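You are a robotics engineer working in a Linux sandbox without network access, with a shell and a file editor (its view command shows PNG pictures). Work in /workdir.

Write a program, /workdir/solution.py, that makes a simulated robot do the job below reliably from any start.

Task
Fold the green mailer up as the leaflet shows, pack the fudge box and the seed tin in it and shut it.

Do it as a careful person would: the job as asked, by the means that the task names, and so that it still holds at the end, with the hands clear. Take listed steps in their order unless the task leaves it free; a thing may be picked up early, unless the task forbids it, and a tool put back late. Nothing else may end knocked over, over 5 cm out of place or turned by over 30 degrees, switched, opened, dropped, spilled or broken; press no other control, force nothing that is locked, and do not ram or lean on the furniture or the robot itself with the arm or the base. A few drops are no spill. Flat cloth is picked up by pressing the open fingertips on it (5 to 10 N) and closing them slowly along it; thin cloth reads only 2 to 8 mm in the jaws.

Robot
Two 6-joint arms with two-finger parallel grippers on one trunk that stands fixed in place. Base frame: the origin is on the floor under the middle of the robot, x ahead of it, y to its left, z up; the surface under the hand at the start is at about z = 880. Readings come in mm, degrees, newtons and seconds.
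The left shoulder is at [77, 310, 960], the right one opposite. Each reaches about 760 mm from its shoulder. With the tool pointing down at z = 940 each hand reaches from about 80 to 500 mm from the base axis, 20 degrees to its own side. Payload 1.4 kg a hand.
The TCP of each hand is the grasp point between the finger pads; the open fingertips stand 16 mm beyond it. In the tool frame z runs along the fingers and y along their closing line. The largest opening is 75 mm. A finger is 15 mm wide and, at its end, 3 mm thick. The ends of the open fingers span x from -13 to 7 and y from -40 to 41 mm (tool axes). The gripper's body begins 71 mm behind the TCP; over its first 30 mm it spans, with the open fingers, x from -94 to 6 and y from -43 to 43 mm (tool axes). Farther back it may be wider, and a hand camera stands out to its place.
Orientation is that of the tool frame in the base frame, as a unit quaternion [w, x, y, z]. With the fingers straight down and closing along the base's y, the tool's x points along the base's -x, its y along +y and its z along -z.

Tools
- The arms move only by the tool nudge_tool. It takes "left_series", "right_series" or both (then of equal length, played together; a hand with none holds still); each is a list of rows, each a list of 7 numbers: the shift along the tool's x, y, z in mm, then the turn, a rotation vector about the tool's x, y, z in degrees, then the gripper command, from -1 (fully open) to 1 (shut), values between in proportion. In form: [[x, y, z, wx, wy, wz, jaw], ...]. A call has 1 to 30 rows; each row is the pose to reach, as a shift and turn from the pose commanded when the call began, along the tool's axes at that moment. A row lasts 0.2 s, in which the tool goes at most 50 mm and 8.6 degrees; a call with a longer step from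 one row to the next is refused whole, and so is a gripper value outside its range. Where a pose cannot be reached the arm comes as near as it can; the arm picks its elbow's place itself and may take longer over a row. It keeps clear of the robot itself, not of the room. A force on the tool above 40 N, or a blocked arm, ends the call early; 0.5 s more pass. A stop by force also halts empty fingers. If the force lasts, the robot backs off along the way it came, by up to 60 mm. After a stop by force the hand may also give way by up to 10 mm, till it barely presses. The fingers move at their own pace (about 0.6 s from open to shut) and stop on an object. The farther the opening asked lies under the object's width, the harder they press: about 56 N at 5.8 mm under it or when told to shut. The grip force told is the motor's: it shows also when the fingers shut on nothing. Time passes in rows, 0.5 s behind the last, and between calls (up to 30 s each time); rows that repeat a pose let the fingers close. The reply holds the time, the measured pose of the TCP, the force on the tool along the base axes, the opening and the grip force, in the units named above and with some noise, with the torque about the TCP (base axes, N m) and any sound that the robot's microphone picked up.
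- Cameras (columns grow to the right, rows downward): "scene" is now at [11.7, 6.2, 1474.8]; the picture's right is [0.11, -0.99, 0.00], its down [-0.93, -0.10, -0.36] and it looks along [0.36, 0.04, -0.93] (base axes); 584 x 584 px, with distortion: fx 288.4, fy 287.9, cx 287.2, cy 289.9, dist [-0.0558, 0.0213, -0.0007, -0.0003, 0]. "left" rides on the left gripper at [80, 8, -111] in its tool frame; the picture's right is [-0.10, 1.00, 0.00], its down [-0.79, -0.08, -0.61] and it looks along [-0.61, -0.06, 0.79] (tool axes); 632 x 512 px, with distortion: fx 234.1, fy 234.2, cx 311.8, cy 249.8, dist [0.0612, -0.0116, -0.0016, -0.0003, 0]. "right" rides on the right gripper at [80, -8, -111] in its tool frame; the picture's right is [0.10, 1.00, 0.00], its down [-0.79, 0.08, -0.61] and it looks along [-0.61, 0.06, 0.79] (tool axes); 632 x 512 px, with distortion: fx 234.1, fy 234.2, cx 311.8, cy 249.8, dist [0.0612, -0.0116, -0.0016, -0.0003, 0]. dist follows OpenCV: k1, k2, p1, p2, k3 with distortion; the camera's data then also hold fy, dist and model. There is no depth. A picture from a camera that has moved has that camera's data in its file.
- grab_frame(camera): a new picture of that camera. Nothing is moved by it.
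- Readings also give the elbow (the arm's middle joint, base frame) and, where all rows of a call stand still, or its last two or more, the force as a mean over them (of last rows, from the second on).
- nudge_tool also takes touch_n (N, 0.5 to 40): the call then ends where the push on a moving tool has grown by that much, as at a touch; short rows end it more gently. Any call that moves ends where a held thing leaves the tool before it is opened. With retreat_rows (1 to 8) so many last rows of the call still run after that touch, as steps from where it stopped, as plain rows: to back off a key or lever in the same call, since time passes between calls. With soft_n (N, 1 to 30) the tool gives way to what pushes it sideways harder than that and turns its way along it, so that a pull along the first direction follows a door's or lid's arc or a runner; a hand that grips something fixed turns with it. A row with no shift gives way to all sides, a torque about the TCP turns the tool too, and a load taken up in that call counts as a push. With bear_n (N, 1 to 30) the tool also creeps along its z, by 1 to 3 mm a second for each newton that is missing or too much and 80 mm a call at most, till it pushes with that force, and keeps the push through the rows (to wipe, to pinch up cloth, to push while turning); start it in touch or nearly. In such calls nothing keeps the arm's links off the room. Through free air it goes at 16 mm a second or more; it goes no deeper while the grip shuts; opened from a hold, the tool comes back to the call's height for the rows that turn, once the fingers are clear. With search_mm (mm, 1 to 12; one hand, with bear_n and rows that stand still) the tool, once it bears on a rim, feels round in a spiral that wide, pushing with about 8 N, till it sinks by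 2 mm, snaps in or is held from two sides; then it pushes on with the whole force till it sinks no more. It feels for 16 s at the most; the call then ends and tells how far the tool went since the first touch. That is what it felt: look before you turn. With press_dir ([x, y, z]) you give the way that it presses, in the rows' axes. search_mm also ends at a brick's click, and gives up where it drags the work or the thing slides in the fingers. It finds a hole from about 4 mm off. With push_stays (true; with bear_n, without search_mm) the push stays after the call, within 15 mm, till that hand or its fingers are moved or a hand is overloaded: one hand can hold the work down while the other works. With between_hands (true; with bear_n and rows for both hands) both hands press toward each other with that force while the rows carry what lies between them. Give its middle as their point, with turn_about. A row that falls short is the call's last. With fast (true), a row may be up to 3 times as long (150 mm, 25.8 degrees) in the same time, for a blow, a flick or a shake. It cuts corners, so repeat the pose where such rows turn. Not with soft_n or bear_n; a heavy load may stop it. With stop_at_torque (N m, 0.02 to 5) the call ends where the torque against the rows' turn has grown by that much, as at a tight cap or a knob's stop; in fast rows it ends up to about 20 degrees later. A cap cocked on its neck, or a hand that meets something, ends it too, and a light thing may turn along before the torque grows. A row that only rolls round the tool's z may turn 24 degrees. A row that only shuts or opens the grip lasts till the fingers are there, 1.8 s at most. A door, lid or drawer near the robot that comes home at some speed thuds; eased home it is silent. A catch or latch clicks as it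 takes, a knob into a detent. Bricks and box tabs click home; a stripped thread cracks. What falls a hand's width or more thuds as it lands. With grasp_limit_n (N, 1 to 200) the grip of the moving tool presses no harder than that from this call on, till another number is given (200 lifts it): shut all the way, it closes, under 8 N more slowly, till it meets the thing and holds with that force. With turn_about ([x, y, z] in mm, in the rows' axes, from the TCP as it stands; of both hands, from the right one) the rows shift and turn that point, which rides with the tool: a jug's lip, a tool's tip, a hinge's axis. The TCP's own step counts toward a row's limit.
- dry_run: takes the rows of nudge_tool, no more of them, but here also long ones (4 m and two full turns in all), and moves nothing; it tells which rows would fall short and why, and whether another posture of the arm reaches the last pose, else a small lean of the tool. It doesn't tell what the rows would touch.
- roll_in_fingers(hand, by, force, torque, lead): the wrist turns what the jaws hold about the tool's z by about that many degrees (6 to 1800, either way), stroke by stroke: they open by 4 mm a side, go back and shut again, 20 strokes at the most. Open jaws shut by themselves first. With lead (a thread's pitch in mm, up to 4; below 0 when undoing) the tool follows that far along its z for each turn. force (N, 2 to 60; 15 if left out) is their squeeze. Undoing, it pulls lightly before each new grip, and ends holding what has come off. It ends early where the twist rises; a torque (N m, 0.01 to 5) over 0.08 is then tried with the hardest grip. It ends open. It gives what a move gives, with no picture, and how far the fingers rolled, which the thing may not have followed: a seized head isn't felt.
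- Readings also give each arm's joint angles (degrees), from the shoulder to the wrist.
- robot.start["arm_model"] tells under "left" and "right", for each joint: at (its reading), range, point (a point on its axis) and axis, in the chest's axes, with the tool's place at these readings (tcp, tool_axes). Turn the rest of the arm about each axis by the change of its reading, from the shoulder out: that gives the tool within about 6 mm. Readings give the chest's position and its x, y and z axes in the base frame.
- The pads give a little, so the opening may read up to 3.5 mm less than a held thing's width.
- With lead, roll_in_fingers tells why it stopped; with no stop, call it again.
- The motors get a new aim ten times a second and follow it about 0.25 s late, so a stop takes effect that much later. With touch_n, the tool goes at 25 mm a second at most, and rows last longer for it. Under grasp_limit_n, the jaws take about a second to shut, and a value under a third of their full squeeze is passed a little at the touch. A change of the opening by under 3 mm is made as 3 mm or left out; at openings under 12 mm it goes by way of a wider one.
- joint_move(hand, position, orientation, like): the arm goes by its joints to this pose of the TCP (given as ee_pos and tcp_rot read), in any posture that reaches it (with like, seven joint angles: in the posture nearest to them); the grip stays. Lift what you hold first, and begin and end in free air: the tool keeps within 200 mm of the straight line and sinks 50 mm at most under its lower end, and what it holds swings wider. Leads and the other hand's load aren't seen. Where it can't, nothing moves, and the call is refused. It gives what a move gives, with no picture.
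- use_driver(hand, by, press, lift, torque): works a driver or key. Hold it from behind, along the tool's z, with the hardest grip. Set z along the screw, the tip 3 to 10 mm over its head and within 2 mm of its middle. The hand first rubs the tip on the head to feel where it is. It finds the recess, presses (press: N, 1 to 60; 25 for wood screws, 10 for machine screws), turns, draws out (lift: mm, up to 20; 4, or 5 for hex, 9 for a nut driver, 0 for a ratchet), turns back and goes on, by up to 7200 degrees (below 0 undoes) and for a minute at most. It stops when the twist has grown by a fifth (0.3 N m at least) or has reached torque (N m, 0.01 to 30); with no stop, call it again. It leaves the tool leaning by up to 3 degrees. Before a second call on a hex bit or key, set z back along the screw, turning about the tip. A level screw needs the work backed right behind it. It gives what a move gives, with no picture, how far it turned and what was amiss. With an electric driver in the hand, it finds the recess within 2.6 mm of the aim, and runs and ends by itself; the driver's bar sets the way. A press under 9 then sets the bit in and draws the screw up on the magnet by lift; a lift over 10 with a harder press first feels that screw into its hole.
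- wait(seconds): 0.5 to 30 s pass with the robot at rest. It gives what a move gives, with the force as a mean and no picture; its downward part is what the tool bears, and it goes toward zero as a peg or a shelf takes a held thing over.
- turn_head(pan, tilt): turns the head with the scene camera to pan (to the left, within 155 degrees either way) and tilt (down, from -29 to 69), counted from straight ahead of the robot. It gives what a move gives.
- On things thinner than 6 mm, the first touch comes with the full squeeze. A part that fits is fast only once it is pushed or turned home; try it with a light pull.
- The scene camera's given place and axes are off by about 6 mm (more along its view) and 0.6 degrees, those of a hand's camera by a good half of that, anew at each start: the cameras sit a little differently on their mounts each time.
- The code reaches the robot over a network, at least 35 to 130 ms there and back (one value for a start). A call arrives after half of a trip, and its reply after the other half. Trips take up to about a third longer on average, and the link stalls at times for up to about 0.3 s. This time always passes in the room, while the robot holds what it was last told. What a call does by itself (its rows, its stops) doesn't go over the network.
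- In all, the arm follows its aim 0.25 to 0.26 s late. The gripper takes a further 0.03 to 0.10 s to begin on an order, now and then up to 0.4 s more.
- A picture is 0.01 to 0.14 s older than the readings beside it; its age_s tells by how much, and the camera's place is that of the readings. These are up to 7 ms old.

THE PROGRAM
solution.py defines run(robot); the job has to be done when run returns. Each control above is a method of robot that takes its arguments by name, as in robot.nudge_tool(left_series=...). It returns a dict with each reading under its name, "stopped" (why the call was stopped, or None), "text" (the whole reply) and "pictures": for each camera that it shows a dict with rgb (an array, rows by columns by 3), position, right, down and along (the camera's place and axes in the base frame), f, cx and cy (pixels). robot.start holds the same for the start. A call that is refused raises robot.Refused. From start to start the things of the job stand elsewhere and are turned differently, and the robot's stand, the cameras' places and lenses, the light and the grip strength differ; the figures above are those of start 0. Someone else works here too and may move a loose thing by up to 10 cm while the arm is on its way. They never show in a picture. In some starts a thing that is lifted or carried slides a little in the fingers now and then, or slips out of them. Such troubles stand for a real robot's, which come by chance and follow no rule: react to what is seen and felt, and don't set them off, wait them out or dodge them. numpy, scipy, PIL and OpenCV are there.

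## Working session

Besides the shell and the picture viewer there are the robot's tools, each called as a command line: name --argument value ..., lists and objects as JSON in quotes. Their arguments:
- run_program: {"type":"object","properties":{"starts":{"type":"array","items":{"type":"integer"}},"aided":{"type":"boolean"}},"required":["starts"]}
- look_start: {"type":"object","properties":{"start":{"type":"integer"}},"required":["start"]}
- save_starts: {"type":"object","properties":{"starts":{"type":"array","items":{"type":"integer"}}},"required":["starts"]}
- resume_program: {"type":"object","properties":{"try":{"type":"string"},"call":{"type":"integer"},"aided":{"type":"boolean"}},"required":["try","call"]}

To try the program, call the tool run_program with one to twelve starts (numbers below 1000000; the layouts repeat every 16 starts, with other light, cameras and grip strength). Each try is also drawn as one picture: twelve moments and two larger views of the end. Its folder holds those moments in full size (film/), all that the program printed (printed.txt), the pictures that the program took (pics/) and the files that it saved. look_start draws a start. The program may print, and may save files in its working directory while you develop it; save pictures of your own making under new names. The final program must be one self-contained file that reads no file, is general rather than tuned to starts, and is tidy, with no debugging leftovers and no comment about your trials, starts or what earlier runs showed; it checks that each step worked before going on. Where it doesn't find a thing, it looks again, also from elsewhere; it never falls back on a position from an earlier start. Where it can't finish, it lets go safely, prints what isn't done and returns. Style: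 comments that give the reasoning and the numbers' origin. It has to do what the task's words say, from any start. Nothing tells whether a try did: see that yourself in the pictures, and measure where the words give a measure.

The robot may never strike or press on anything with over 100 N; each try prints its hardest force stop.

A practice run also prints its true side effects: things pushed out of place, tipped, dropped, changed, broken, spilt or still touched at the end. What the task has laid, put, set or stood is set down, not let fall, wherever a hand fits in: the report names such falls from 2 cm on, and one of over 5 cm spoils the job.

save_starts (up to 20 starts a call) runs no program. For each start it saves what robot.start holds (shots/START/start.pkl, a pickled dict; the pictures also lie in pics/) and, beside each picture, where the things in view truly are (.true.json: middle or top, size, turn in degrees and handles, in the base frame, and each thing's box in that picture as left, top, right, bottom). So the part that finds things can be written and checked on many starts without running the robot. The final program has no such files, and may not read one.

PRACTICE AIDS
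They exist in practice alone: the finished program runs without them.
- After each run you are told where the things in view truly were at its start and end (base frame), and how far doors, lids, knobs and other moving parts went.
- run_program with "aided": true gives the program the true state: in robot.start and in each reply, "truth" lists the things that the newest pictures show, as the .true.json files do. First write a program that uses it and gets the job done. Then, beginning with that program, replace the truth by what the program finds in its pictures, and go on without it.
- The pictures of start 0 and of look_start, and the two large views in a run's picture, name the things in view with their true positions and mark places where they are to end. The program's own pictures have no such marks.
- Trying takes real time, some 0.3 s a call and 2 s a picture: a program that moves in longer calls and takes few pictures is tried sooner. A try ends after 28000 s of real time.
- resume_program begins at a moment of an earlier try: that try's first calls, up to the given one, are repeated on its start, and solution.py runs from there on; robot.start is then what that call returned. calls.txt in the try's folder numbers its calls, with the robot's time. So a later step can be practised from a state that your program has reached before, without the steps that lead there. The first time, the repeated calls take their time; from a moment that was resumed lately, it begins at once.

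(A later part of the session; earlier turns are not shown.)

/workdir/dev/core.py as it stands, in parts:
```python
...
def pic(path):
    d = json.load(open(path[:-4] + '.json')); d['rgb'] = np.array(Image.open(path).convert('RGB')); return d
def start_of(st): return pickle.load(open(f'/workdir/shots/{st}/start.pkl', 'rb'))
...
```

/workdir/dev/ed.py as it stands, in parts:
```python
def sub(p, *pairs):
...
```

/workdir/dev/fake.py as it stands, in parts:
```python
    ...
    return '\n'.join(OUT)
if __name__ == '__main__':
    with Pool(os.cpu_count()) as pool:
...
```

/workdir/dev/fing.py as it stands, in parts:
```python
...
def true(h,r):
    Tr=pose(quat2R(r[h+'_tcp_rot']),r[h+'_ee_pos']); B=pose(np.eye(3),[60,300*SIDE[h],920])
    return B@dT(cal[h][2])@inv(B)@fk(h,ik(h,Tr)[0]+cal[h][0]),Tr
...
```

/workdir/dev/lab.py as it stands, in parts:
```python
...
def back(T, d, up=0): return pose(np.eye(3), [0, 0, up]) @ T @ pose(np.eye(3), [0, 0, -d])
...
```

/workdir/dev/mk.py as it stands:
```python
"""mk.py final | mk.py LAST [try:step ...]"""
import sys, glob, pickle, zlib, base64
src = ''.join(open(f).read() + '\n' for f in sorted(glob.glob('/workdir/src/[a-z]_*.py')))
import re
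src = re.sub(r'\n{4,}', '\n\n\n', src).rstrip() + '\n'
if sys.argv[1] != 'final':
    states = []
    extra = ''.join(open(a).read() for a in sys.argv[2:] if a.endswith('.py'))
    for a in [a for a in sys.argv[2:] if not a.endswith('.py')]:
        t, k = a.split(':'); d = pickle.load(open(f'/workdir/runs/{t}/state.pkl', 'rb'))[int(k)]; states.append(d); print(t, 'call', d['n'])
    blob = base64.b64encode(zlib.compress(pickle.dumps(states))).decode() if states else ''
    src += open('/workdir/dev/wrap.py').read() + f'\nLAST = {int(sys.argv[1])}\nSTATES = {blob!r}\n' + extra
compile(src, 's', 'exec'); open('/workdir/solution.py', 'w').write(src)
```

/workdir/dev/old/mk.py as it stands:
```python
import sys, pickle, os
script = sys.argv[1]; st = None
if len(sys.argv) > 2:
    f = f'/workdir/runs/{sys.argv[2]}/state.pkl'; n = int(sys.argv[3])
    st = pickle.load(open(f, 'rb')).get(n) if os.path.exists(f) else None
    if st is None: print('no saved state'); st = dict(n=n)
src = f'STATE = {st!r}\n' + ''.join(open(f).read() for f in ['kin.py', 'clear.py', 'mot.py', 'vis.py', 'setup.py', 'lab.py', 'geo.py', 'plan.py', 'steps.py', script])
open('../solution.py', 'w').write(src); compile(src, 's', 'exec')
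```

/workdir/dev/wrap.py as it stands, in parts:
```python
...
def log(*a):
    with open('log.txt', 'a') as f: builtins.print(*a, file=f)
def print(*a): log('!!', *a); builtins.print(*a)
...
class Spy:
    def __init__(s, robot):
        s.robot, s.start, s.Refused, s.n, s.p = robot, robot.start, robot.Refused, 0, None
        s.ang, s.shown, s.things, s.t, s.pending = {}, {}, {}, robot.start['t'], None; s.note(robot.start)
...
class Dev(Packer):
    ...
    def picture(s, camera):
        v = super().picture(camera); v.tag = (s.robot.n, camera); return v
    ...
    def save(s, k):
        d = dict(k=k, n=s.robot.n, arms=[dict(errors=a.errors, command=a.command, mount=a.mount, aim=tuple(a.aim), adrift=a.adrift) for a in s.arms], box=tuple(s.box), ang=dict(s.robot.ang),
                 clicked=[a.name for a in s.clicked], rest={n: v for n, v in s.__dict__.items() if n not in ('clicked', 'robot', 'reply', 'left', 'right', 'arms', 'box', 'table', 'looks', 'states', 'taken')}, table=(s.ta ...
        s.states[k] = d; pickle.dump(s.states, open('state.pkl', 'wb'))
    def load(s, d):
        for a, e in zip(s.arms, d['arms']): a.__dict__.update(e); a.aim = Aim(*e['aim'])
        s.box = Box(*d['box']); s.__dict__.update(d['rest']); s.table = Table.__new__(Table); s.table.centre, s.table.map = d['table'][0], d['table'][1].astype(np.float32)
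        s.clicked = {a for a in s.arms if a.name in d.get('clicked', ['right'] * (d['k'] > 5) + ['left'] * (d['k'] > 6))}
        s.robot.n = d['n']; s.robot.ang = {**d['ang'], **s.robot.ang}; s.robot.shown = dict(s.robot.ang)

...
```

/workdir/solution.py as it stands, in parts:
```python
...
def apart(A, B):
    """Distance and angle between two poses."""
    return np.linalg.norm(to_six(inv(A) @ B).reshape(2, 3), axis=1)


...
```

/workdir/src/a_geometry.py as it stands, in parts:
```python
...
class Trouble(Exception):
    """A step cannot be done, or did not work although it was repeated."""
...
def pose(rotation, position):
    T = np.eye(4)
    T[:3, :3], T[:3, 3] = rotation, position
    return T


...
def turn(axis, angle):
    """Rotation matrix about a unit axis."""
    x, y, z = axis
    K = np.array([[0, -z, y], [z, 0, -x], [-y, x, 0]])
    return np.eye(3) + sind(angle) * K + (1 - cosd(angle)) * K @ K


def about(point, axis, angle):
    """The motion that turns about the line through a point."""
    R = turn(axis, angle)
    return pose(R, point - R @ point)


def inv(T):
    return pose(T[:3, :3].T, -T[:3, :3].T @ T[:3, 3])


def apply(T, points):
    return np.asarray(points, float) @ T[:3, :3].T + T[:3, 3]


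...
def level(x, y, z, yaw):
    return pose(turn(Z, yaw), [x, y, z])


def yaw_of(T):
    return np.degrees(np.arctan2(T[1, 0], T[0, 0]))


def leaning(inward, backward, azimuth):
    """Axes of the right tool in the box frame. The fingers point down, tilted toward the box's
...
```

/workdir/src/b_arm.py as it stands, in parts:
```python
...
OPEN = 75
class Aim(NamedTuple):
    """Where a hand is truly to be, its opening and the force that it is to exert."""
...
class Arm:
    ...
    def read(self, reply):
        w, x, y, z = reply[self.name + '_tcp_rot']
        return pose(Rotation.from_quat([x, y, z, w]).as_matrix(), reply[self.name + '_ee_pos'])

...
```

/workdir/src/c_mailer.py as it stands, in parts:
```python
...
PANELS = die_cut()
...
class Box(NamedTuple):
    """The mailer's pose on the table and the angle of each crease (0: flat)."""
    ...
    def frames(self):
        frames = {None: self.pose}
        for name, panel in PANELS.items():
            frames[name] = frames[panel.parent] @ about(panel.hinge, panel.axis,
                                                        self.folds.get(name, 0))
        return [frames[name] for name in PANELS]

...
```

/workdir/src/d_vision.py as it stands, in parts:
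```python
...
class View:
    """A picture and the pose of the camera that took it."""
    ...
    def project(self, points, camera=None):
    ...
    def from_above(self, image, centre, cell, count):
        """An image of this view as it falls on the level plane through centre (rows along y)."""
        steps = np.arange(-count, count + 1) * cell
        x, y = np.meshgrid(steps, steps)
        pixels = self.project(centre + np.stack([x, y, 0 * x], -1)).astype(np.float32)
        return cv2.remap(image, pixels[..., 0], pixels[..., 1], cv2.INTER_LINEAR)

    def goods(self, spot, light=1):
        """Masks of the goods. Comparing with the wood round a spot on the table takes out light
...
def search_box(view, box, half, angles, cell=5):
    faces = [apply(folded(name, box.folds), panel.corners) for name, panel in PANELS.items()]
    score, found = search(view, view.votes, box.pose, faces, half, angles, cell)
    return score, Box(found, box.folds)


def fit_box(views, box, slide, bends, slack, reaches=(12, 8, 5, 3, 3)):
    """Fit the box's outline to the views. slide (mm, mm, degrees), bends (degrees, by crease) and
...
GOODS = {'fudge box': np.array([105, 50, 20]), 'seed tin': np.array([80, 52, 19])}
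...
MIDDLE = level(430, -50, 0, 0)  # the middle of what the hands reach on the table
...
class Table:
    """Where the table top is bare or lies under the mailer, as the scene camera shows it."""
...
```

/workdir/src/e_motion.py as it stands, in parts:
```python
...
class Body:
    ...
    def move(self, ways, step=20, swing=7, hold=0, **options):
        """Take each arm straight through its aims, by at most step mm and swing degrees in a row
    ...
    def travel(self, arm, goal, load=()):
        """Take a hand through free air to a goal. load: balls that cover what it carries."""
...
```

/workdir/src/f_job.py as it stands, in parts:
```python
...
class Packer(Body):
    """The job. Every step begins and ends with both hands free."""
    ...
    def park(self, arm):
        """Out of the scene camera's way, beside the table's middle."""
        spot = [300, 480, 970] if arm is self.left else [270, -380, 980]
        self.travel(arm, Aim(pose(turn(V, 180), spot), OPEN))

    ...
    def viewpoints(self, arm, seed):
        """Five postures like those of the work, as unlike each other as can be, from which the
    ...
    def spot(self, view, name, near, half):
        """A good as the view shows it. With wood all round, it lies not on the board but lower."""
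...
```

```bash
cd /workdir/dev; export OMP_NUM_THREADS=1 OPENBLAS_NUM_THREADS=1; cat ed.py; cat > e_.py <<'E'
from ed import sub
sub('d_vision', '''    def __init__(self, picture):
        self.rgb = picture['rgb'].astype(np.float32)
''', '''    def __init__(self, picture, tint=1):
        self.rgb = (picture['rgb'] / tint).astype(np.float32)
''')
sub('d_vision', '''def search(view, votes,''', '''def find_tints(pictures):
    """Each camera's colour cast, from a grey part of the robot that it always has in view: the
    shoulder plate, or the gripper's body at the bottom of the picture."""
    scene = View(pictures['scene'])
    greys = {'scene': scene.from_above(scene.rgb, np.array([90, 0, 893]), 3, 12),
             **{hand: pictures[hand]['rgb'][385:500, 235:385] for hand in ('left', 'right')}}
    return {camera: (grey.mean((0, 1)) + 1) / (grey.mean() + 1) for camera, grey in greys.items()}


def search(view, votes,''')
sub('e_motion', '''        self.scene_error = np.eye(4)
''', '''        self.tints = find_tints(robot.start['pictures'])
        self.scene_error = np.eye(4)
''')
sub('e_motion', '''['pictures'][camera])
''', '''['pictures'][camera], self.tints[camera])
''')
E
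python3 e_.py; cat > cast3.py <<'E'
exec(open('core.py').read())
from multiprocessing import Pool
def things(st):
    tr = json.load(open(glob.glob(f'/workdir/shots/{st}/pics/*scene.true.json')[0])); tr = tr if isinstance(tr, list) else tr['things']; return {t['name']: t for t in tr}
class R: pass
def one(st):
    s=start_of(st); T=things(st); m=T['green mailer']; out=[st,st%16]
    for tint in (1,find_tints(s['pictures'])['scene']):
        v=View(s['pictures']['scene'],tint); b=Box(level(*m['centre'][:2],740,m['yaw']),{})
        sc,f=search_box(v,b,40,np.arange(-4,5),3); v.pose=b.pose@inv(f.pose)@v.pose
        p=Packer.__new__(Packer); p.box=b; t=Table(v,b); out+=[sc*100,(t.map[180-60:180+60,180:180+60]>0).mean()*100]
        for n in GOODS:
            g=p.spot(v,n,MIDDLE,380)
            out+=[-1 if g is None else np.linalg.norm(g[:2,3]-T[n]['centre'][:2]) if n in T else -2]
    return out
with Pool(2) as pool: R=np.array(pool.map(one,sorted(map(int,os.listdir('/workdir/shots'))))).round().astype(int)
pickle.dump(R,open('cast3.pkl','wb'))
for l in range(16):
    r=R[R[:,1]==l]; print(l,*[f"{n}:{r[:,2+k].min()}..{r[:,2+k].max()}/{r[:,6+k].min()}..{r[:,6+k].max()}" for k,n in enumerate(('score','bare','fudge','tin'))])
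E
time python3 cast3.py
```

```text
def sub(p, *pairs):
    p = '/workdir/src/' + {'a': 'a_geometry', 'b': 'b_arm', 'c': 'c_mailer', 'd': 'd_vision', 'e': 'e_motion', 'f': 'f_job'}[p] + '.py' if len(p) == 1 else p
    s = open(p).read()
    for a, b in zip(pairs[::2], pairs[1::2]):
        if isinstance(a, tuple):
            assert s.count(a[0]) == 1, (a[0], s.count(a[0]))
            i = s.index(a[0]); j = s.index(a[1], i); s = s[:i] + b + s[j:]
        else:
            assert s.count(a) == 1, (a, s.count(a)); s = s.replace(a, b)
    open(p, 'w').write(s)Traceback (most recent call last):
  File "/workdir/dev/e_.py", line 2, in <module>
    sub('d_vision', '''    def __init__(self, picture):
    ~~~^^^^^^^^^^^^^^^^^^^^^^^^^^^^^^^^^^^^^^^^^^^^^^^^
            self.rgb = picture['rgb'].astype(np.float32)
            ^^^^^^^^^^^^^^^^^^^^^^^^^^^^^^^^^^^^^^^^^^^^
    ''', '''    def __init__(self, picture, tint=1):
    ^^^^^^^^^^^^^^^^^^^^^^^^^^^^^^^^^^^^^^^^^^^^^^^^
            self.rgb = (picture['rgb'] / tint).astype(np.float32)
            ^^^^^^^^^^^^^^^^^^^^^^^^^^^^^^^^^^^^^^^^^^^^^^^^^^^^^
    ''')
    ^^^^
  File "/workdir/dev/ed.py", line 3, in sub
    s = open(p).read()
        ~~~~^^^
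FileNotFoundError: [Errno 2] No such file or directory: 'd_vision'
multiprocessing.pool.RemoteTraceback: 
"""
Traceback (most recent call last):
  File "/workdir/dev/cast3.py", line 8, in one
    for tint in (1,find_tints(s['pictures'])['scene']):
                   ^^^^^^^^^^
NameError: name 'find_tints' is not defined
"""

The above exception was the direct cause of the following exception:

Traceback (most recent call last):
  File "/workdir/dev/cast3.py", line 16, in <module>
    with Pool(2) as pool: R=np.array(pool.map(one,sorted(map(int,os.listdir('/workdir/shots'))))).round().astype(int)
                                     ~~~~~~~~^^^^^^^^^^^^^^^^^^^^^^^^^^^^^^^^^^^^^^^^^^^^^^^^^^^
NameError: name 'find_tints' is not defined

real	0m0.956s
user	0m0.770s
sys	0m0.162s
```

```bash
cd /workdir/dev; export OMP_NUM_THREADS=1 OPENBLAS_NUM_THREADS=1; sed -i "s/'d_vision'/'d'/; s/'e_motion'/'e'/" e_.py; python3 e_.py; time python3 cast3.py
```

```text
0 score:66..94/65..94 bare:95..100/95..100 fudge:1..5/2..5 tin:-1..9/-1..10
1 score:74..82/74..80 bare:88..100/88..98 fudge:3..6/3..8 tin:6..11/6..9
2 score:75..94/75..94 bare:95..100/95..100 fudge:2..11/0..9 tin:4..10/3..10
3 score:66..75/66..75 bare:98..100/98..100 fudge:1..9/1..9 tin:4..13/4..13
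4 score:66..94/66..94 bare:100..100/100..100 fudge:2..9/2..9 tin:3..11/3..11
5 score:40..75/66..75 bare:74..100/100..100 fudge:2..11/2..11 tin:2..11/2..11
6 score:72..94/72..94 bare:89..100/89..100 fudge:3..11/3..11 tin:3..7/3..7
7 score:74..88/73..88 bare:88..94/90..94 fudge:1..7/1..7 tin:6..256/6..257
8 score:76..92/75..92 bare:93..100/93..100 fudge:0..10/0..10 tin:2..7/2..7
9 score:39..53/40..53 bare:92..97/91..97 fudge:-1..10/2..10 tin:2..123/2..10
10 score:64..80/63..80 bare:91..98/90..98 fudge:2..5/2..5 tin:2..7/2..7
11 score:72..92/75..91 bare:93..100/94..100 fudge:0..12/0..14 tin:2..8/2..10
12 score:62..94/65..94 bare:96..100/96..100 fudge:2..7/2..7 tin:1..8/1..8
13 score:64..92/64..93 bare:88..100/88..100 fudge:-1..13/-1..13 tin:2..11/2..11
14 score:63..94/63..94 bare:86..96/86..96 fudge:2..6/1..6 tin:4..9/4..9
15 score:65..90/64..89 bare:91..98/91..98 fudge:2..8/2..8 tin:2..8/2..8
real	0m35.600s
user	1m6.684s
sys	0m1.506s
```

```bash
cd /workdir/dev; export OMP_NUM_THREADS=1 OPENBLAS_NUM_THREADS=1; cat > t1.py <<'E'
exec(open('cast3.py').read().split('def one')[0])
Rr=pickle.load(open('cast3.pkl','rb')); bad=Rr[((Rr[:,8:10]<0)|(Rr[:,8:10]>20)).any(1)]; print(bad)
ims=[]
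for st in bad[:4,0]:
    s=start_of(st); v=View(s['pictures']['scene'],find_tints(s['pictures'])['scene']); T=things(st); m=T['green mailer']; p=Packer.__new__(Packer); p.box=Box(level(*m['centre'][:2],740,m['yaw']),{})
    im=np.clip(v.rgb,0,255).astype(np.uint8).copy(); M=v.goods(np.array([430,-50,760.])); im2=im//2; im2[M['fudge box']]=255; im2[M['seed tin']]=(255,255,0)
    for n in GOODS:
        g=p.spot(v,n,MIDDLE,380)
        if g is not None: cv2.circle(im2,tuple(v.project(g[:3,3]).round().astype(int).tolist()),20,(255,0,0),1); print(st,n,g[:3,3])
    ims.append(np.vstack([im[100:430,100:520],im2[100:430,100:520]]))
Image.fromarray(np.hstack(ims)).save('/tmp/v.png')
E
python3 t1.py
```

```text
[[ 13  13  70 100  -1   9  70 100  -1   9]
 [279   7  74  88   5 256  73  91   1 257]
 [288   0  66 100   3  -1  65 100   3  -1]]
13 seed tin [ 403.5 -264.5  758.5]
279 fudge box [599.5 -37.  759. ]
279 seed tin [ 605.  -391.   758.5]
288 fudge box [ 464.5 -239.   759. ]
```

View /tmp/v.png

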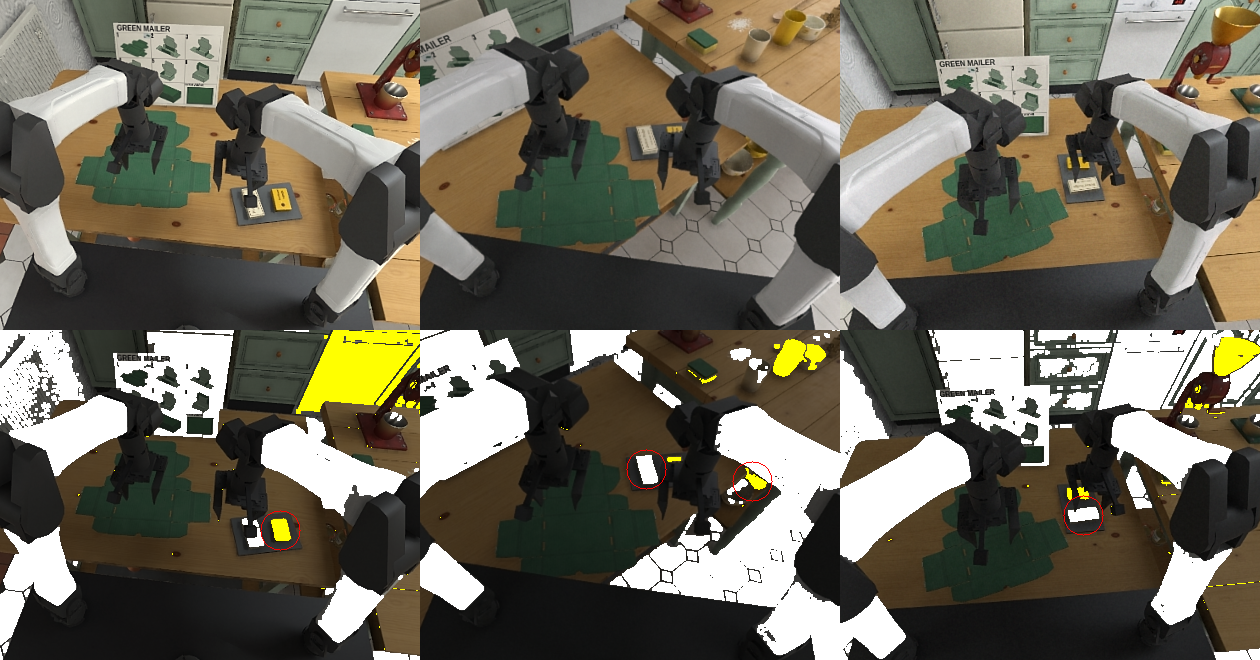

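```bash
cd /workdir/dev; export OMP_NUM_THREADS=1 OPENBLAS_NUM_THREADS=1; cat > t1.py <<'E'
exec(open('cast3.py').read().split('def one')[0])
for st in range(16):
    T=things(st)
    for f in ('left','right'):
        tr=json.load(open(f'/workdir/shots/{st}/pics/000_{f}.true.json')); tr=tr if isinstance(tr,list) else tr['things']; T={**{t['name']:t for t in tr},**T}
    print(st,[(n[:9] if 'leaf' not in n else 'leaflet',[int(x) for x in t['centre'][:2]],int(t.get('yaw',0))) for n,t in T.items() if n in('green mailer','gift board','green mailer leaflet')])
    if st==9: print({n:t for n,t in T.items() if 'leaflet' in n or 'board' in n or 'table' in n})
E
python3 t1.py; time python3 sites.py 1,2,3,4,5,6 400,160,-80 420,150,-85 430,130,-90 | cut -c1-150;  python3 sites.py 9,10 372,40,-90 420,60,-90 430,40,-90 410,100,-85 400,160,-80 440,60,-95 | cut -c1-170
```

```text
0 [('green mai', [352, 92], -76), ('gift boar', [515, -227], 91)]
1 [('green mai', [369, 151], -92)]
2 [('green mai', [428, 110], -31), ('gift boar', [444, -314], 62)]
3 [('green mai', [331, 84], -59)]
4 [('green mai', [484, 166], -62), ('gift boar', [525, -340], 21)]
5 [('green mai', [310, 138], -79)]
6 [('green mai', [430, 118], -112), ('gift boar', [444, -305], -79)]
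7 [('green mai', [334, 149], -77)]
8 [('green mai', [329, 183], -98)]
9 [('green mai', [213, 495], -12)]
{}
10 [('green mai', [365, 118], -105)]
11 [('green mai', [336, 166], -106), ('gift boar', [530, -289], -128)]
12 [('green mai', [440, 82], -68), ('gift boar', [467, -242], -107)]
13 [('green mai', [466, 216], -88), ('gift boar', [391, -222], 13)]
14 [('green mai', [367, 2], -93)]
15 [('green mai', [346, 95], -83)]
1 400,160,-80 {'right': (30, 'q0', 'raise_back:424'), 'left': (26, 'q5', 'raise_back:423')}
1 420,150,-85 {'right': (32, 'q0', 'raise_back:424'), 'left': (12, 'q0', 'approach:40')}
1 430,130,-90 {'right': (42, 'q0', 'raise_back:424'), 'left': (-6, 'q0', 'approach:40')}
2 400,160,-80 {'right': (44, 'q4', 'raise_back:424'), 'left': (18, 'q3', 'raise_back:419')}
2 420,150,-85 {'right': (47, 'q4', 'approach:40'), 'left': (17, 'q0', 'approach:40')}
2 430,130,-90 {'right': (52, 'q4', 'approach:40'), 'left': (-1, 'q0', 'approach:40')}
3 400,160,-80 {'right': (55, 'q4', 'approach:40'), 'left': (35, 'q6', 'fold_ears:448')}
3 420,150,-85 {'right': (57, 'q4', 'release:200'), 'left': (37, 'q6', 'fold_ears:445')}
3 430,130,-90 {'right': (60, 'q4', 'release:200'), 'left': (33, 'q4', 'fold_ears:448')}
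4 400,160,-80 {'left': (32, 'q3', 'pinch:154'), 'right': (23, 'q6', 'approach:40')}
4 420,150,-85 {'left': (39, 'q6', 'pinch:154'), 'right': (27, 'q6', 'approach:40')}
4 430,130,-90 {'left': (35, 'q6', 'approach:40'), 'right': (30, 'q6', 'fold_ears:445')}
5 400,160,-80 {'left': (18, 'q3', 'raise_side:496'), 'right': (38, 'q5', 'raise_side:489')}
5 420,150,-85 {'left': (26, 'q3', 'raise_side:496'), 'right': (39, 'q5', 'approach:40')}
5 430,130,-90 {'left': (32, 'q3', 'raise_side:487'), 'right': (40, 'q5', 'approach:40')}
6 400,160,-80 {'right': (40, 'q4', 'release:200'), 'left': (15, 'q4', 'watch:60')}
6 420,150,-85 {'right': (39, 'q4', 'release:200'), 'left': (18, 'q4', 'watch:60')}
6 430,130,-90 {'right': (40, 'q4', 'approach:40'), 'left': (24, 'q4', 'watch:60')}
9 372,40,-90 {'left': (11, 'q4', 'pinch:154'), 'right': (10, 'q4', 'fold_lid_edges:808')}
9 420,60,-90 {'left': (-14, 'q0', 'fold_flap:751'), 'right': (12, 'q4', 'fold_lid_edges:806')}
9 430,40,-90 {'left': (-19, 'q0', 'fold_flap:751'), 'right': (13, 'q5', 'take_wing:774')}
9 410,100,-85 {'left': (2, 'q4', 'approach:40'), 'right': (13, 'q5', 'take_wing:774')}
9 400,160,-80 {'left': (-1, 'q4', 'pinch:154'), 'right': (5, 'q0', 'take_wing:774')}
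9 440,60,-95 {'left': (-24, 'q4', 'approach:40'), 'right': (13, 'q5', 'approach:40'), 'x': Trouble('it is out of reach')}
10 372,40,-90 {'left': (29, 'q3', 'shut:864'), 'right': (22, 'q0', 'approach:40')}
10 420,60,-90 {'left': (31, 'q4', 'shut:858'), 'right': (-12, 'q0', 'approach:40')}
10 430,40,-90 {'left': (31, 'q4', 'shut:858'), 'right': (-17, 'q0', 'approach:40')}
10 410,100,-85 {'left': (27, 'q3', 'shut:866'), 'right': (-28, 'q0', 'shut:868')}
10 400,160,-80 {'left': (18, 'q3', 'shut:864'), 'right': (-52, 'q0', 'approach:40')}
10 440,60,-95 {'left': (25, 'q4', 'shut:858'), 'right': (-7, 'q0', 'approach:40')}
real	0m13.254s
user	0m13.123s
sys	0m0.097s
```

```bash
cd /workdir/dev; cat > x1.py <<'E'

Dev.get_ready = lambda s: None
def experiment(p):
    p.park(p.right)
    for spot, yaw in (((60, 540, 1000), 90), ((-60, 500, 1000), 120), ((330, 120, 1050), -30), ((230, 300, 1100), 0)):
        p.travel(p.left, Aim(pose(turn(Z, yaw) @ turn(V, 180), spot), OPEN))
        p.picture('scene')
    p.travel(p.left, Aim(pose(turn(Z, 90) @ turn(V, 180), (60, 540, 1000)), OPEN))
    p.robot.turn_head(pan=40, tilt=50); p.picture('scene')
    log({n: t for n, t in p.robot.things.items() if 'leaflet' in n or 'board' in n})
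E
python3 mk.py 0 x1.py
```

```text
(no output)
```

run_program --starts '[9]' --aided true

```text
start 9: the program ran to its end; ended at 7 s after 7 calls; force stops 0; side effects: none; picture: runs/087_start9/film.png
truly, at the start (base frame, mm): green mailer middle [213.0, 495.0, 741.0], turned -12.0 degrees; fudge box middle [468.0, 237.0, 759.0], turned -25.0 degrees; green mailer inside top [214.0, 499.0, 743.0], turned -12.0 degrees; seed tin middle [421.0, 148.0, 758.0], turned -32.0 degrees; green mailer right outer wall middle [350.0, 465.0, 741.0], turned to 0.0 degrees (shut 90.0, open 0.0); green mailer right wall top middle [385.0, 457.0, 741.0], turned to 0.0 degrees (shut 90.0, open 0.0); green mailer right front ear middle [323.0, 371.0, 741.0], turned to -0.0 degrees (shut 90.0, open 0.0); green mailer right back ear middle [365.0, 562.0, 741.0], turned to 0.0 degrees (shut 90.0, open 0.0); green mailer right inner wall middle [420.0, 450.0, 741.0], turned to 0.0 degrees (shut 90.0, open 0.0); green mailer front wall middle [192.0, 399.0, 741.0], turned to 0.0 degrees (shut 90.0, open 0.0); green mailer back wall middle [234.0, 592.0, 741.0], turned to -0.0 degrees (shut 90.0, open 0.0); green mailer right lid wing middle [374.0, 662.0, 741.0], turned to 0.0 degrees (shut 90.0, open 0.0); green mailer lid middle [255.0, 687.0, 741.0], turned to 0.0 degrees (shut 90.0, open 0.0); green mailer left outer wall middle [75.0, 525.0, 741.0], turned to 0.0 degrees (shut 90.0, open 0.0); green mailer left back ear middle [102.0, 620.0, 741.0], turned to 0.0 degrees (shut 90.0, open 0.0); green mailer left wall top middle [40.0, 533.0, 741.0], turned to 0.0 degrees (shut 90.0, open 0.0)
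truly, at the end (base frame, mm): green mailer middle [213.0, 495.0, 741.0], turned -12.0 degrees; fudge box middle [468.0, 237.0, 759.0], turned -25.0 degrees; green mailer inside top [214.0, 499.0, 743.0], turned -12.0 degrees; seed tin middle [421.0, 148.0, 758.0], turned -32.0 degrees; green mailer left inner wall middle [6.0, 541.0, 741.0], turned to 0.0 degrees (shut 90.0, open 0.0); green mailer front wall middle [192.0, 399.0, 741.0], turned to 0.0 degrees (shut 90.0, open 0.0); green mailer back wall middle [234.0, 592.0, 741.0], turned to -0.0 degrees (shut 90.0, open 0.0); green mailer lid middle [255.0, 687.0, 741.0], turned to 0.0 degrees (shut 90.0, open 0.0)
truly, parts that move: green mailer right outer wall turns from 90 (shut) to 0 (open) degrees: 0 at the start, 0 to 0 on the way, 0 at the end; green mailer right wall top turns from 90 (shut) to 0 (open) degrees: 0 at the start, 0 to 0 on the way, 0 at the end; green mailer right front ear turns from 90 (shut) to 0 (open) degrees: -0 at the start, -0 to -0 on the way, -0 at the end; green mailer right back ear turns from 90 (shut) to 0 (open) degrees: 0 at the start, 0 to 0 on the way, 0 at the end; green mailer right inner wall turns from 90 (shut) to 0 (open) degrees: 0 at the start, 0 to 0 on the way, 0 at the end; green mailer front wall turns from 90 (shut) to 0 (open) degrees: 0 at the start, 0 to 0 on the way, 0 at the end; green mailer back wall turns from 90 (shut) to 0 (open) degrees: -0 at the start, -0 to -0 on the way, -0 at the end; green mailer right lid wing turns from 90 (shut) to 0 (open) degrees: 0 at the start, 0 to 0 on the way, 0 at the end
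```

```bash
cd /workdir/dev; cp old/final_079.py ../solution.py; cat ../runs/087_start9/log.txt | cut -c1-200; python3 - <<'E'
from PIL import Image
import glob
fs=sorted(glob.glob('/workdir/runs/087_start9/pics/*scene.png'))[1:]; print(fs)
im=Image.new('RGB',(584*len(fs),584))
for k,f in enumerate(fs): im.paste(Image.open(f),(584*k,0))
im.save('/tmp/v.png')
E
```

```text
CAL [0.0, 0.0, 0.0, 0.0, 0.0, 0.0, 0.0, 0.0, 0.0, 0.0, 0.0, 0.0, 0.0, 0.0, 0.0] [0.0, 0.0, 0.0, 0.0, 0.0, 0.0, 0.0, 0.0, 0.0, 0.0, 0.0, 0.0, 0.0, 0.0, 0.0] [ 254.6 -298.6    0.     0.     0.   -78. ]
[1 1] travel:905<park r[530 -128 223] d[0 -2 1] F[1 2 1] w75.0 M[213 495 741]-12
[2 2] travel:909<park r[531 -129 224] d[-1 -1 0] F[0 2 1] w75.0
[3 4] travel:905<experiment l[-391 -339 243] d[1 -1 1] F[3 0 -1] w75.0
[4 5] travel:909<experiment l[-390 -339 244] d[0 -1 0] F[1 -1 -2] w75.0
[6 7] travel:905<experiment l[-351 -460 244] d[1 0 0] F[-3 -3 2] w75.0
FAILED <run_path>.Trouble: the left hand cannot reach ['experiment:1947', 'travel:895', 'command_for:243']
['/workdir/runs/087_start9/pics/006_scene.png', '/workdir/runs/087_start9/pics/008_scene.png']
```

View /tmp/v.png

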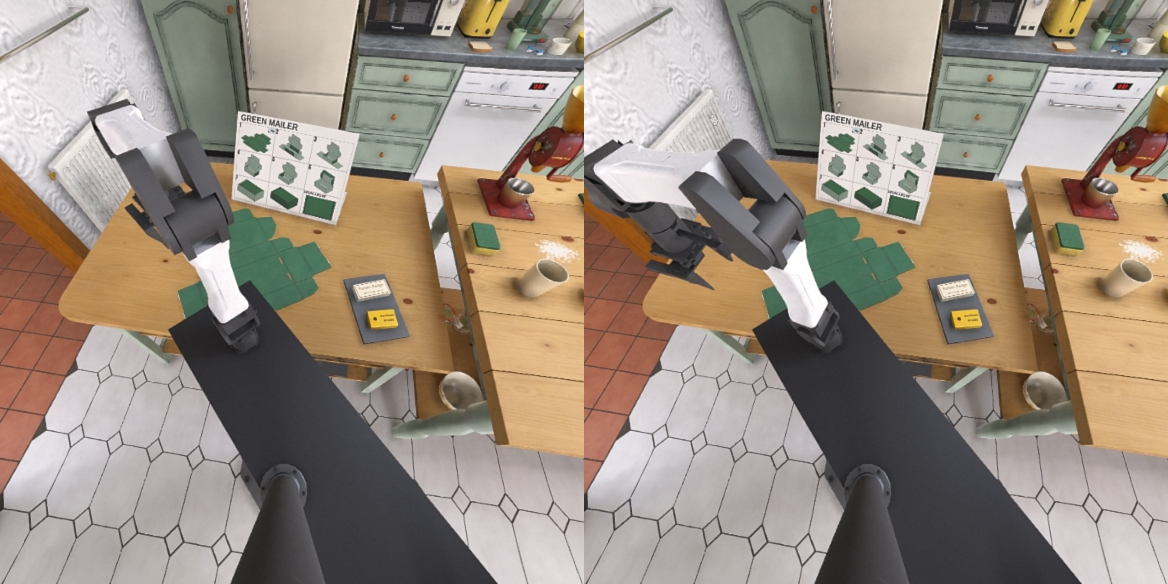

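```bash
cd /workdir/dev; export OMP_NUM_THREADS=1 OPENBLAS_NUM_THREADS=1; cat > map9.py <<'E'
exec(open('core.py').read())
def topmap(v,c=np.array([330,380,741.]),n=520,cell=1.25):
    im=np.clip(v.from_above(v.rgb,c,cell,n),0,255).astype(np.uint8)
    im=np.ascontiguousarray(im.transpose(1,0,2)[::-1,::-1])
    def px(x,y): return int(n-(y-c[1])/cell), int(n-(x-c[0])/cell)
    for x in range(-300,1000,100):
        cv2.line(im,px(x,-400),px(x,1100),(255,255,255) if x else (255,0,0),1); cv2.putText(im,str(x),(2,px(x,0)[1]-2),0,.4,(255,255,0),1)
    for y in range(-200,1100,100):
        cv2.line(im,px(-450,y),px(1050,y),(255,255,255) if y else (255,0,0),1); cv2.putText(im,str(y),(px(0,y)[0]+2,2*n-5),0,.4,(255,255,0),1)
    cv2.polylines(im,[np.array([px(*q) for q in ((-81,-420),(145,-420),(145,420),(-81,420))])],True,(255,0,255),1)
    return im,px
def draw(im,px,b,col=(0,255,255)):
    for F,p in zip(b.frames(),PANELS.values()): cv2.polylines(im,[np.array([px(*q[:2]) for q in apply(F,p.corners)])],True,col,1)
if __name__=='__main__':
    v=View(pic('/workdir/runs/087_start9/pics/008_scene.png'),find_tints(start_of(9)['pictures'])['scene']); b=Box(level(213,495,740,-12),{})
    for f in ('006','008'):
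        w=View(pic(f'/workdir/runs/087_start9/pics/{f}_scene.png')); r=search_box(w,Box(level(400,150,740,-90),{}),400,np.arange(-180,180,5),cell=8); s,g=search_box(w,r[1],20,np.arange(-4,5),cell=3); print(r[0],s,g.pose[:3,3],yaw_of(g.pose))
    fit_box([v],b,(0,0,0),{},(6,.6),(14,10,6,4,3,3))
    im,px=topmap(v); draw(im,px,b); draw(im,px,Box(level(410,150,740,-82),{}),(0,0,255))
    for r in (200,400,600): cv2.circle(im,px(60,300),int(r/1.25),(255,0,0),1)
    Image.fromarray(im).save('/tmp/v.png')
E
python3 map9.py
```

```text
0.5595541596412659 0.580173134803772 [206. 494. 740.] -12.999999999999993
0.5769976377487183 0.6073765158653259 [206. 494. 740.] -12.999999999999993
```

View /tmp/v.png

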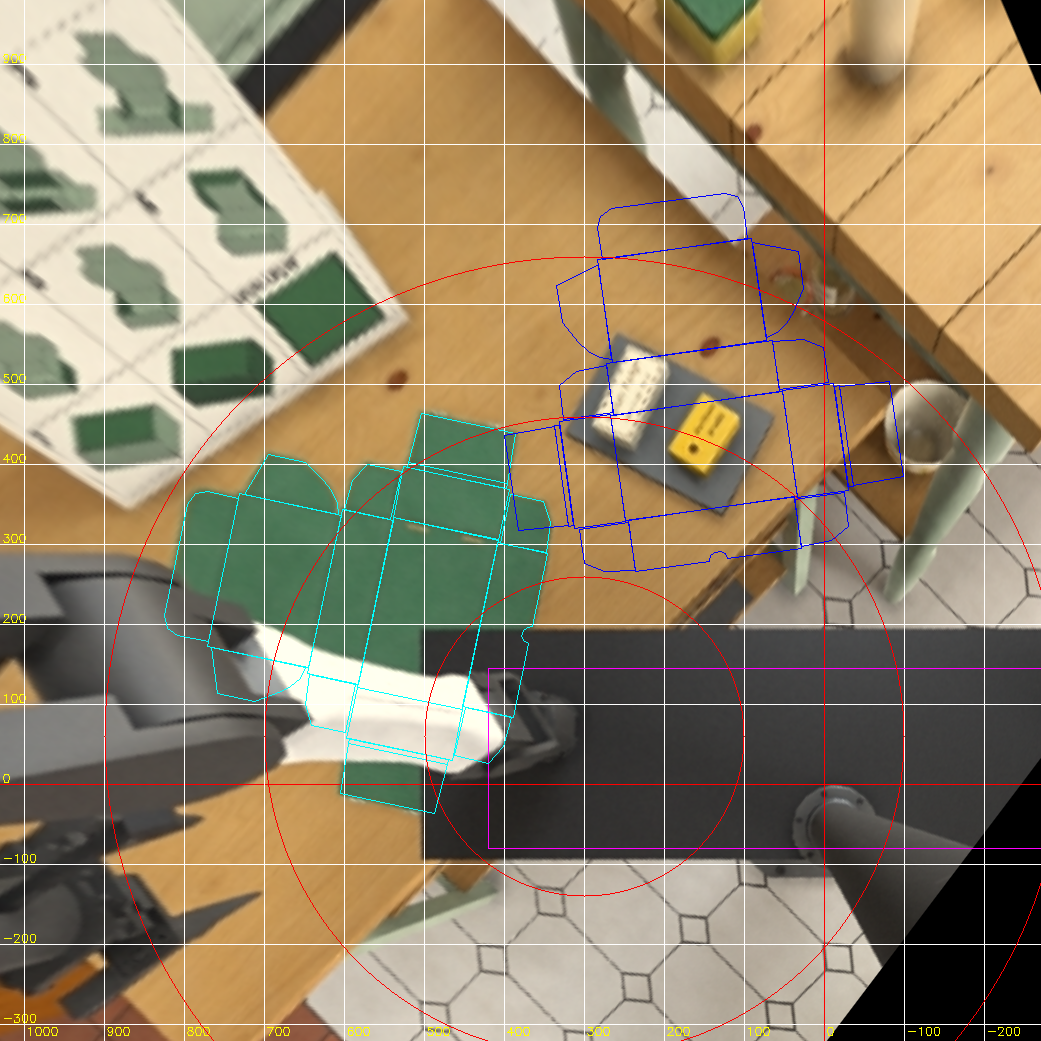

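```bash
cd /workdir/dev; export OMP_NUM_THREADS=1 OPENBLAS_NUM_THREADS=1; cat > e_.py <<'E'
from ed import sub
sub('d', '''# (G - R) / (G + R + 20) is about 0.2 on the card, -0.14 on the wood and 0 on the grey robot,
# in light and in shade. An edge between card and wood is therefore never the robot's.
''', '''# Without the camera's colour cast, (G - R) / (G + R + 20) is about 0.2 on the card, -0.11 on the
# wood and 0 on the robot, in light and in shade. So no edge between card and wood is the robot's.
''')
sub('f', '''        """The flat blank by the scene camera as it is read, turning the head if need be."""
        for pan in (None, 10, 50, -30):
            if pan is not None:
                self.robot.turn_head(pan=pan, tilt=65)
''', '''        """The flat blank by the scene camera as it is read. If need be, the head is turned and
        the left arm, which may hide it, is swung back."""
        for pan in (None, 10, 50, -30):
            if pan is not None:
                self.travel(self.left, Aim(level(-60, 500, 1000, 120) @ about(0 * Z, V, 180), OPEN))
                self.robot.turn_head(pan=pan, tilt=65)
''', '''            if score > 0.6:
''', '''            if score > 0.55:  # 0.65 to 0.95 in full view; an even green patch would score 0.45
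''', '''            for arm in self.arms:
                for aim in self.viewpoints(arm, go):
''', '''            for arm, aims in [(arm, self.viewpoints(arm, go)) for arm in self.arms]:
                for aim in aims:
''')
E
python3 e_.py; cat > t1.py <<'E'
exec(open('core.py').read())
v=View(start_of(0)['pictures']['scene']); v.votes[:]=1
for c in (3,8): print(search_box(v,Box(level(400,100,740,-90),{}),20,[0],c)[0])
E
python3 t1.py
cat > x1.py <<'E'

def experiment(p):
    good = p.goods['fudge box']; r = p.right; p.park(p.left)
    def at(z): return Box(good @ level(0, 0, 10, 90), {}).aim(r, (37, 0, z), leaning(0, 28, -90), OPEN)
    p.travel(r, at(45))
    for z in (8, 0, -4, -8, -12, -16, -20): p.move({r: [at(z)]}, step=15, hold=1)
    p.move({r: [at(45)]})
E
sed -i 's/^        spy.start = dict(robot.start, pictures=.*/        spy.start = dict(robot.start, pictures={h: dict(right=U, down=V, along=Z, position=Z) for h in ("left", "right")}); globals()["find_tints"] = lambda pictures: dict(scene=1, left=1, right=1)/' wrap.py
python3 mk.py 0 081_start113:7 x1.py
```

```text
0.6621981263160706
0.300629585981369
081_start113 call 225
```

resume_program --try "081_start113" --call 225 --aided true

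```text
start 113: the program ran to its end; ended at 340 s after 1 calls; force stops 0; side effects: none; picture: runs/088_start113/film.png
truly, at the start (base frame, mm): green mailer middle [369.0, 151.0, 741.0], turned -92.0 degrees; fudge box middle [481.0, -165.0, 759.0], turned -50.0 degrees; green mailer inside top [373.0, 151.0, 743.0], turned -92.0 degrees; seed tin middle [401.0, -225.0, 758.0], turned -57.0 degrees; coffee bean beaker middle [390.0, -600.0, 920.0], turned 90.0 degrees; sponge middle [535.0, -505.0, 896.0]; green mailer front wall middle [270.0, 154.0, 741.0], turned to 0.0 degrees (shut 90.0, open 0.0); green mailer right front ear middle [268.0, 19.0, 741.0], turned to -0.0 degrees (shut 90.0, open 0.0); green mailer right outer wall middle [365.0, 10.0, 741.0], turned to 0.0 degrees (shut 90.0, open 0.0); green mailer right wall top middle [364.0, -25.0, 741.0], turned to 0.0 degrees (shut 90.0, open 0.0); green mailer back wall middle [468.0, 149.0, 741.0], turned to -0.0 degrees (shut 90.0, open 0.0); green mailer left front ear middle [275.0, 289.0, 741.0], turned to -0.0 degrees (shut 90.0, open 0.0); green mailer left outer wall middle [373.0, 292.0, 741.0], turned to 0.0 degrees (shut 90.0, open 0.0); green mailer right back ear middle [463.0, 14.0, 741.0], turned to 0.0 degrees (shut 90.0, open 0.0); green mailer right inner wall middle [363.0, -61.0, 741.0], turned to 0.0 degrees (shut 90.0, open 0.0); green mailer left wall top middle [374.0, 328.0, 741.0], turned to 0.0 degrees (shut 90.0, open 0.0)
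truly, at the end (base frame, mm): green mailer middle [389.0, 128.0, 741.0], turned -91.0 degrees; fudge box middle [481.0, -165.0, 759.0], turned -50.0 degrees; green mailer inside top [393.0, 128.0, 743.0], turned -91.0 degrees; seed tin middle [401.0, -225.0, 758.0], turned -57.0 degrees; green mailer right lid wing middle [459.0, 6.0, 873.0], turned to 0.1 degrees (shut 90.0, open 0.0); green mailer right wall top middle [388.0, 23.0, 807.0], turned to 81.7 degrees (shut 90.0, open 0.0); green mailer right outer wall middle [388.0, 20.0, 774.0], turned to 89.6 degrees (shut 90.0, open 0.0); green mailer right back ear middle [425.0, 23.0, 773.0], turned to 89.6 degrees (shut 90.0, open 0.0); green mailer right inner wall middle [388.0, 27.0, 775.0], turned to 97.6 degrees (shut 90.0, open 0.0); green mailer right front ear middle [351.0, 24.0, 773.0], turned to 89.6 degrees (shut 90.0, open 0.0); gift board middle [441.0, -195.0, 744.0], turned -53.0 degrees; green mailer tuck flap middle [464.0, 128.0, 965.0], turned to -0.0 degrees (shut 90.0, open 0.0); green mailer lid middle [460.0, 128.0, 871.0], turned to -1.4 degrees (shut 90.0, open 0.0); green mailer back wall middle [456.0, 128.0, 774.0], turned to 88.8 degrees (shut 90.0, open 0.0); green mailer front wall middle [322.0, 129.0, 774.0], turned to 88.9 degrees (shut 90.0, open 0.0); green mailer left lid wing middle [463.0, 249.0, 873.0], turned to -3.9 degrees (shut 90.0, open 0.0)
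truly, parts that move: green mailer front wall turns from 90 (shut) to 0 (open) degrees: 0 at the start, 0 to 155 on the way, 88.9 at the end; green mailer right front ear turns from 90 (shut) to 0 (open) degrees: -0 at the start, -57.8 to 155.9 on the way, 89.6 at the end; green mailer right outer wall turns from 90 (shut) to 0 (open) degrees: 0 at the start, -0.1 to 90.4 on the way, 89.6 at the end; green mailer right wall top turns from 90 (shut) to 0 (open) degrees: 0 at the start, -0.6 to 99.2 on the way, 81.7 at the end; green mailer back wall turns from 90 (shut) to 0 (open) degrees: -0 at the start, -0 to 88.8 on the way, 88.8 at the end; green mailer left front ear turns from 90 (shut) to 0 (open) degrees: -0 at the start, -58.3 to 172 on the way, 89.6 at the end; green mailer left outer wall turns from 90 (shut) to 0 (open) degrees: 0 at the start, 0 to 90.4 on the way, 89.6 at the end; green mailer right back ear turns from 90 (shut) to 0 (open) degrees: 0 at the start, -1.4 to 160.2 on the way, 89.6 at the end
```

```bash
cd /workdir/dev; export OMP_NUM_THREADS=1 OPENBLAS_NUM_THREADS=1; cp old/final_079.py ../solution.py; cat $(ls -d ../runs/* | tail -1)/log.txt | cut -c1-150; cat > t1.py <<'E'
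exec(open('cast3.py').read().split('def one')[0])
def one(st):
    s=start_of(st); m=things(st)['green mailer']; v=View(s['pictures']['scene'],find_tints(s['pictures'])['scene'])
    sc,b=search_box(v,Box(level(400,150,740,-90),{}),400,np.arange(-180,180,5),cell=8)
    return st,st%16,sc*100,*apart(b.pose,level(*m['centre'][:2],740,m['yaw']))
with Pool(2) as pool: R=np.array(pool.map(one,sorted(map(int,os.listdir('/workdir/shots'))))).round().astype(int)
print(R[np.argsort(R[:,2])][:14].T); print(R[R[:,3]>30])
E
python3 t1.py
```

```text
[226 340] travel:905<park l[-350 -91 214] d[0 -1 1] F[1 -1 -2] w75.1 M[389 128 741]-91
FAILED <run_path>.Trouble: the right hand cannot reach ['experiment:1948', 'travel:895', 'command_for:243']
[[281 233 201 297 217 249 265   9 238 227  10 259 223 243]
 [  9   9   9   9   9   9   9   9  14   3  10   3  15   3]
 [ 39  41  43  46  47  49  50  53  60  61  61  62  62  63]
 [  9   9   9  15   8   3   3  13   4  15  14  13  18  14]
 [  2   3   2   3   3   2   3   3   2   1   0   1   2   1]]
[]
```

```bash
cd /workdir/dev; export OMP_NUM_THREADS=1 OPENBLAS_NUM_THREADS=1; cat > e_.py <<'E'
from ed import sub
sub('f', ("            rough = search_box(view, self.box, 400", "        raise Trouble('the mailer is not to be seen')"),
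'''            score, rough = search_box(view, self.box, 400, np.arange(-180, 180, 5), cell=8)
            if score > 0.5:  # an even green patch would score 0.3
                return view, search_box(view, rough, 20, np.arange(-4, 5), cell=3)[1]
''')
E
python3 e_.py; sed -i 's/level(0, 0, 10, 90)/level(0, 0, 10, -90)/' x1.py; python3 mk.py 0 081_start113:7 x1.py
```

```text
081_start113 call 225
```

resume_program --try "081_start113" --call 225

```text
start 113: the program ran to its end; ended at 351 s after 10 calls; force stops 0; side effects: none; picture: runs/089_start113/film.png
truly, at the start (base frame, mm): green mailer middle [369.0, 151.0, 741.0], turned -92.0 degrees; fudge box middle [481.0, -165.0, 759.0], turned -50.0 degrees; green mailer inside top [373.0, 151.0, 743.0], turned -92.0 degrees; seed tin middle [401.0, -225.0, 758.0], turned -57.0 degrees; coffee bean beaker middle [390.0, -600.0, 920.0], turned 90.0 degrees; sponge middle [535.0, -505.0, 896.0]; green mailer front wall middle [270.0, 154.0, 741.0], turned to 0.0 degrees (shut 90.0, open 0.0); green mailer right front ear middle [268.0, 19.0, 741.0], turned to -0.0 degrees (shut 90.0, open 0.0); green mailer right outer wall middle [365.0, 10.0, 741.0], turned to 0.0 degrees (shut 90.0, open 0.0); green mailer right wall top middle [364.0, -25.0, 741.0], turned to 0.0 degrees (shut 90.0, open 0.0); green mailer back wall middle [468.0, 149.0, 741.0], turned to -0.0 degrees (shut 90.0, open 0.0); green mailer left front ear middle [275.0, 289.0, 741.0], turned to -0.0 degrees (shut 90.0, open 0.0); green mailer left outer wall middle [373.0, 292.0, 741.0], turned to 0.0 degrees (shut 90.0, open 0.0); green mailer right back ear middle [463.0, 14.0, 741.0], turned to 0.0 degrees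 (shut 90.0, open 0.0); green mailer right inner wall middle [363.0, -61.0, 741.0], turned to 0.0 degrees (shut 90.0, open 0.0); green mailer left wall top middle [374.0, 328.0, 741.0], turned to 0.0 degrees (shut 90.0, open 0.0)
truly, at the end (base frame, mm): green mailer middle [389.0, 128.0, 741.0], turned -91.0 degrees; fudge box middle [482.0, -165.0, 759.0], turned -50.0 degrees; green mailer inside top [393.0, 128.0, 743.0], turned -91.0 degrees; seed tin middle [402.0, -225.0, 758.0], turned -57.0 degrees; gift board middle [442.0, -195.0, 744.0], turned -53.0 degrees; green mailer right lid wing middle [459.0, 6.0, 873.0], turned to 0.1 degrees (shut 90.0, open 0.0); green mailer right back ear middle [425.0, 23.0, 773.0], turned to 89.6 degrees (shut 90.0, open 0.0); green mailer right wall top middle [388.0, 23.0, 807.0], turned to 81.7 degrees (shut 90.0, open 0.0); green mailer right outer wall middle [388.0, 20.0, 774.0], turned to 89.6 degrees (shut 90.0, open 0.0); green mailer right inner wall middle [388.0, 27.0, 775.0], turned to 97.6 degrees (shut 90.0, open 0.0); green mailer left lid wing middle [463.0, 249.0, 873.0], turned to -3.9 degrees (shut 90.0, open 0.0); green mailer left wall top middle [390.0, 233.0, 807.0], turned to 80.8 degrees (shut 90.0, open 0.0); green mailer lid middle [460.0, 128.0, 871.0], turned to -1.4 degrees (shut 90.0, open 0.0); green mailer back wall middle [456.0, 128.0, 774.0], turned to 88.8 degrees (shut 90.0, open 0.0); green mailer left outer wall middle [390.0, 237.0, 774.0], turned to 89.6 degrees (shut 90.0, open 0.0); green mailer left inner wall middle [390.0, 230.0, 776.0], turned to 98.5 degrees (shut 90.0, open 0.0)
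truly, parts that move: green mailer front wall turns from 90 (shut) to 0 (open) degrees: 0 at the start, 0 to 88.9 on the way, 88.9 at the end; green mailer right front ear turns from 90 (shut) to 0 (open) degrees: -0 at the start, -0 to -0 on the way, -0 at the end; green mailer right outer wall turns from 90 (shut) to 0 (open) degrees: 0 at the start, 0 to 89.6 on the way, 89.6 at the end; green mailer right wall top turns from 90 (shut) to 0 (open) degrees: 0 at the start, 0 to 81.7 on the way, 81.7 at the end; green mailer back wall turns from 90 (shut) to 0 (open) degrees: -0 at the start, -0 to 88.8 on the way, 88.8 at the end; green mailer left front ear turns from 90 (shut) to 0 (open) degrees: -0 at the start, -0 to 89.6 on the way, 89.6 at the end; green mailer left outer wall turns from 90 (shut) to 0 (open) degrees: 0 at the start, 0 to 89.6 on the way, 89.6 at the end; green mailer right back ear turns from 90 (shut) to 0 (open) degrees: 0 at the start, 0 to 89.6 on the way, 89.6 at the end
```

```bash
cd /workdir/dev; cp old/final_079.py ../solution.py; cat $(ls -d ../runs/* | tail -1)/log.txt | cut -c1-150
```

```text
[226 340] travel:905<park l[-350 -91 214] d[0 -1 1] F[0 -1 -1] w75.1
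[227 342] travel:905<experiment r[316 68 74] d[1 1 0] F[-2 2 0] w74.7
[228 344] experiment:1948 r[316 68 39] d[1 1 -2] F[-1 0 1] w74.7
[229 345] experiment:1948 r[317 68 32] d[0 1 -3] F[1 -3 6] w74.4
[230 346] experiment:1948 r[317 68 30] d[0 1 -5] F[2 -4 12] w74.4
[231 346] experiment:1948 r[318 68 29] d[-1 0 -8] F[2 -7 18] w74.0
[232 348] experiment:1948 r[318 69 29] d[-1 0 -12] F[0 -8 26] w74.0
[233 348] experiment:1948 r[319 68 26] d[-1 1 -13] F[-1 -7 28] w74.0
[234 349] experiment:1948 r[319 67 23] d[-2 2 -14] F[0 -10 32] w74.0
[235 351] experiment:1949 r[318 69 73] d[-1 0 1] F[-1 -1 -2] w74.7
```

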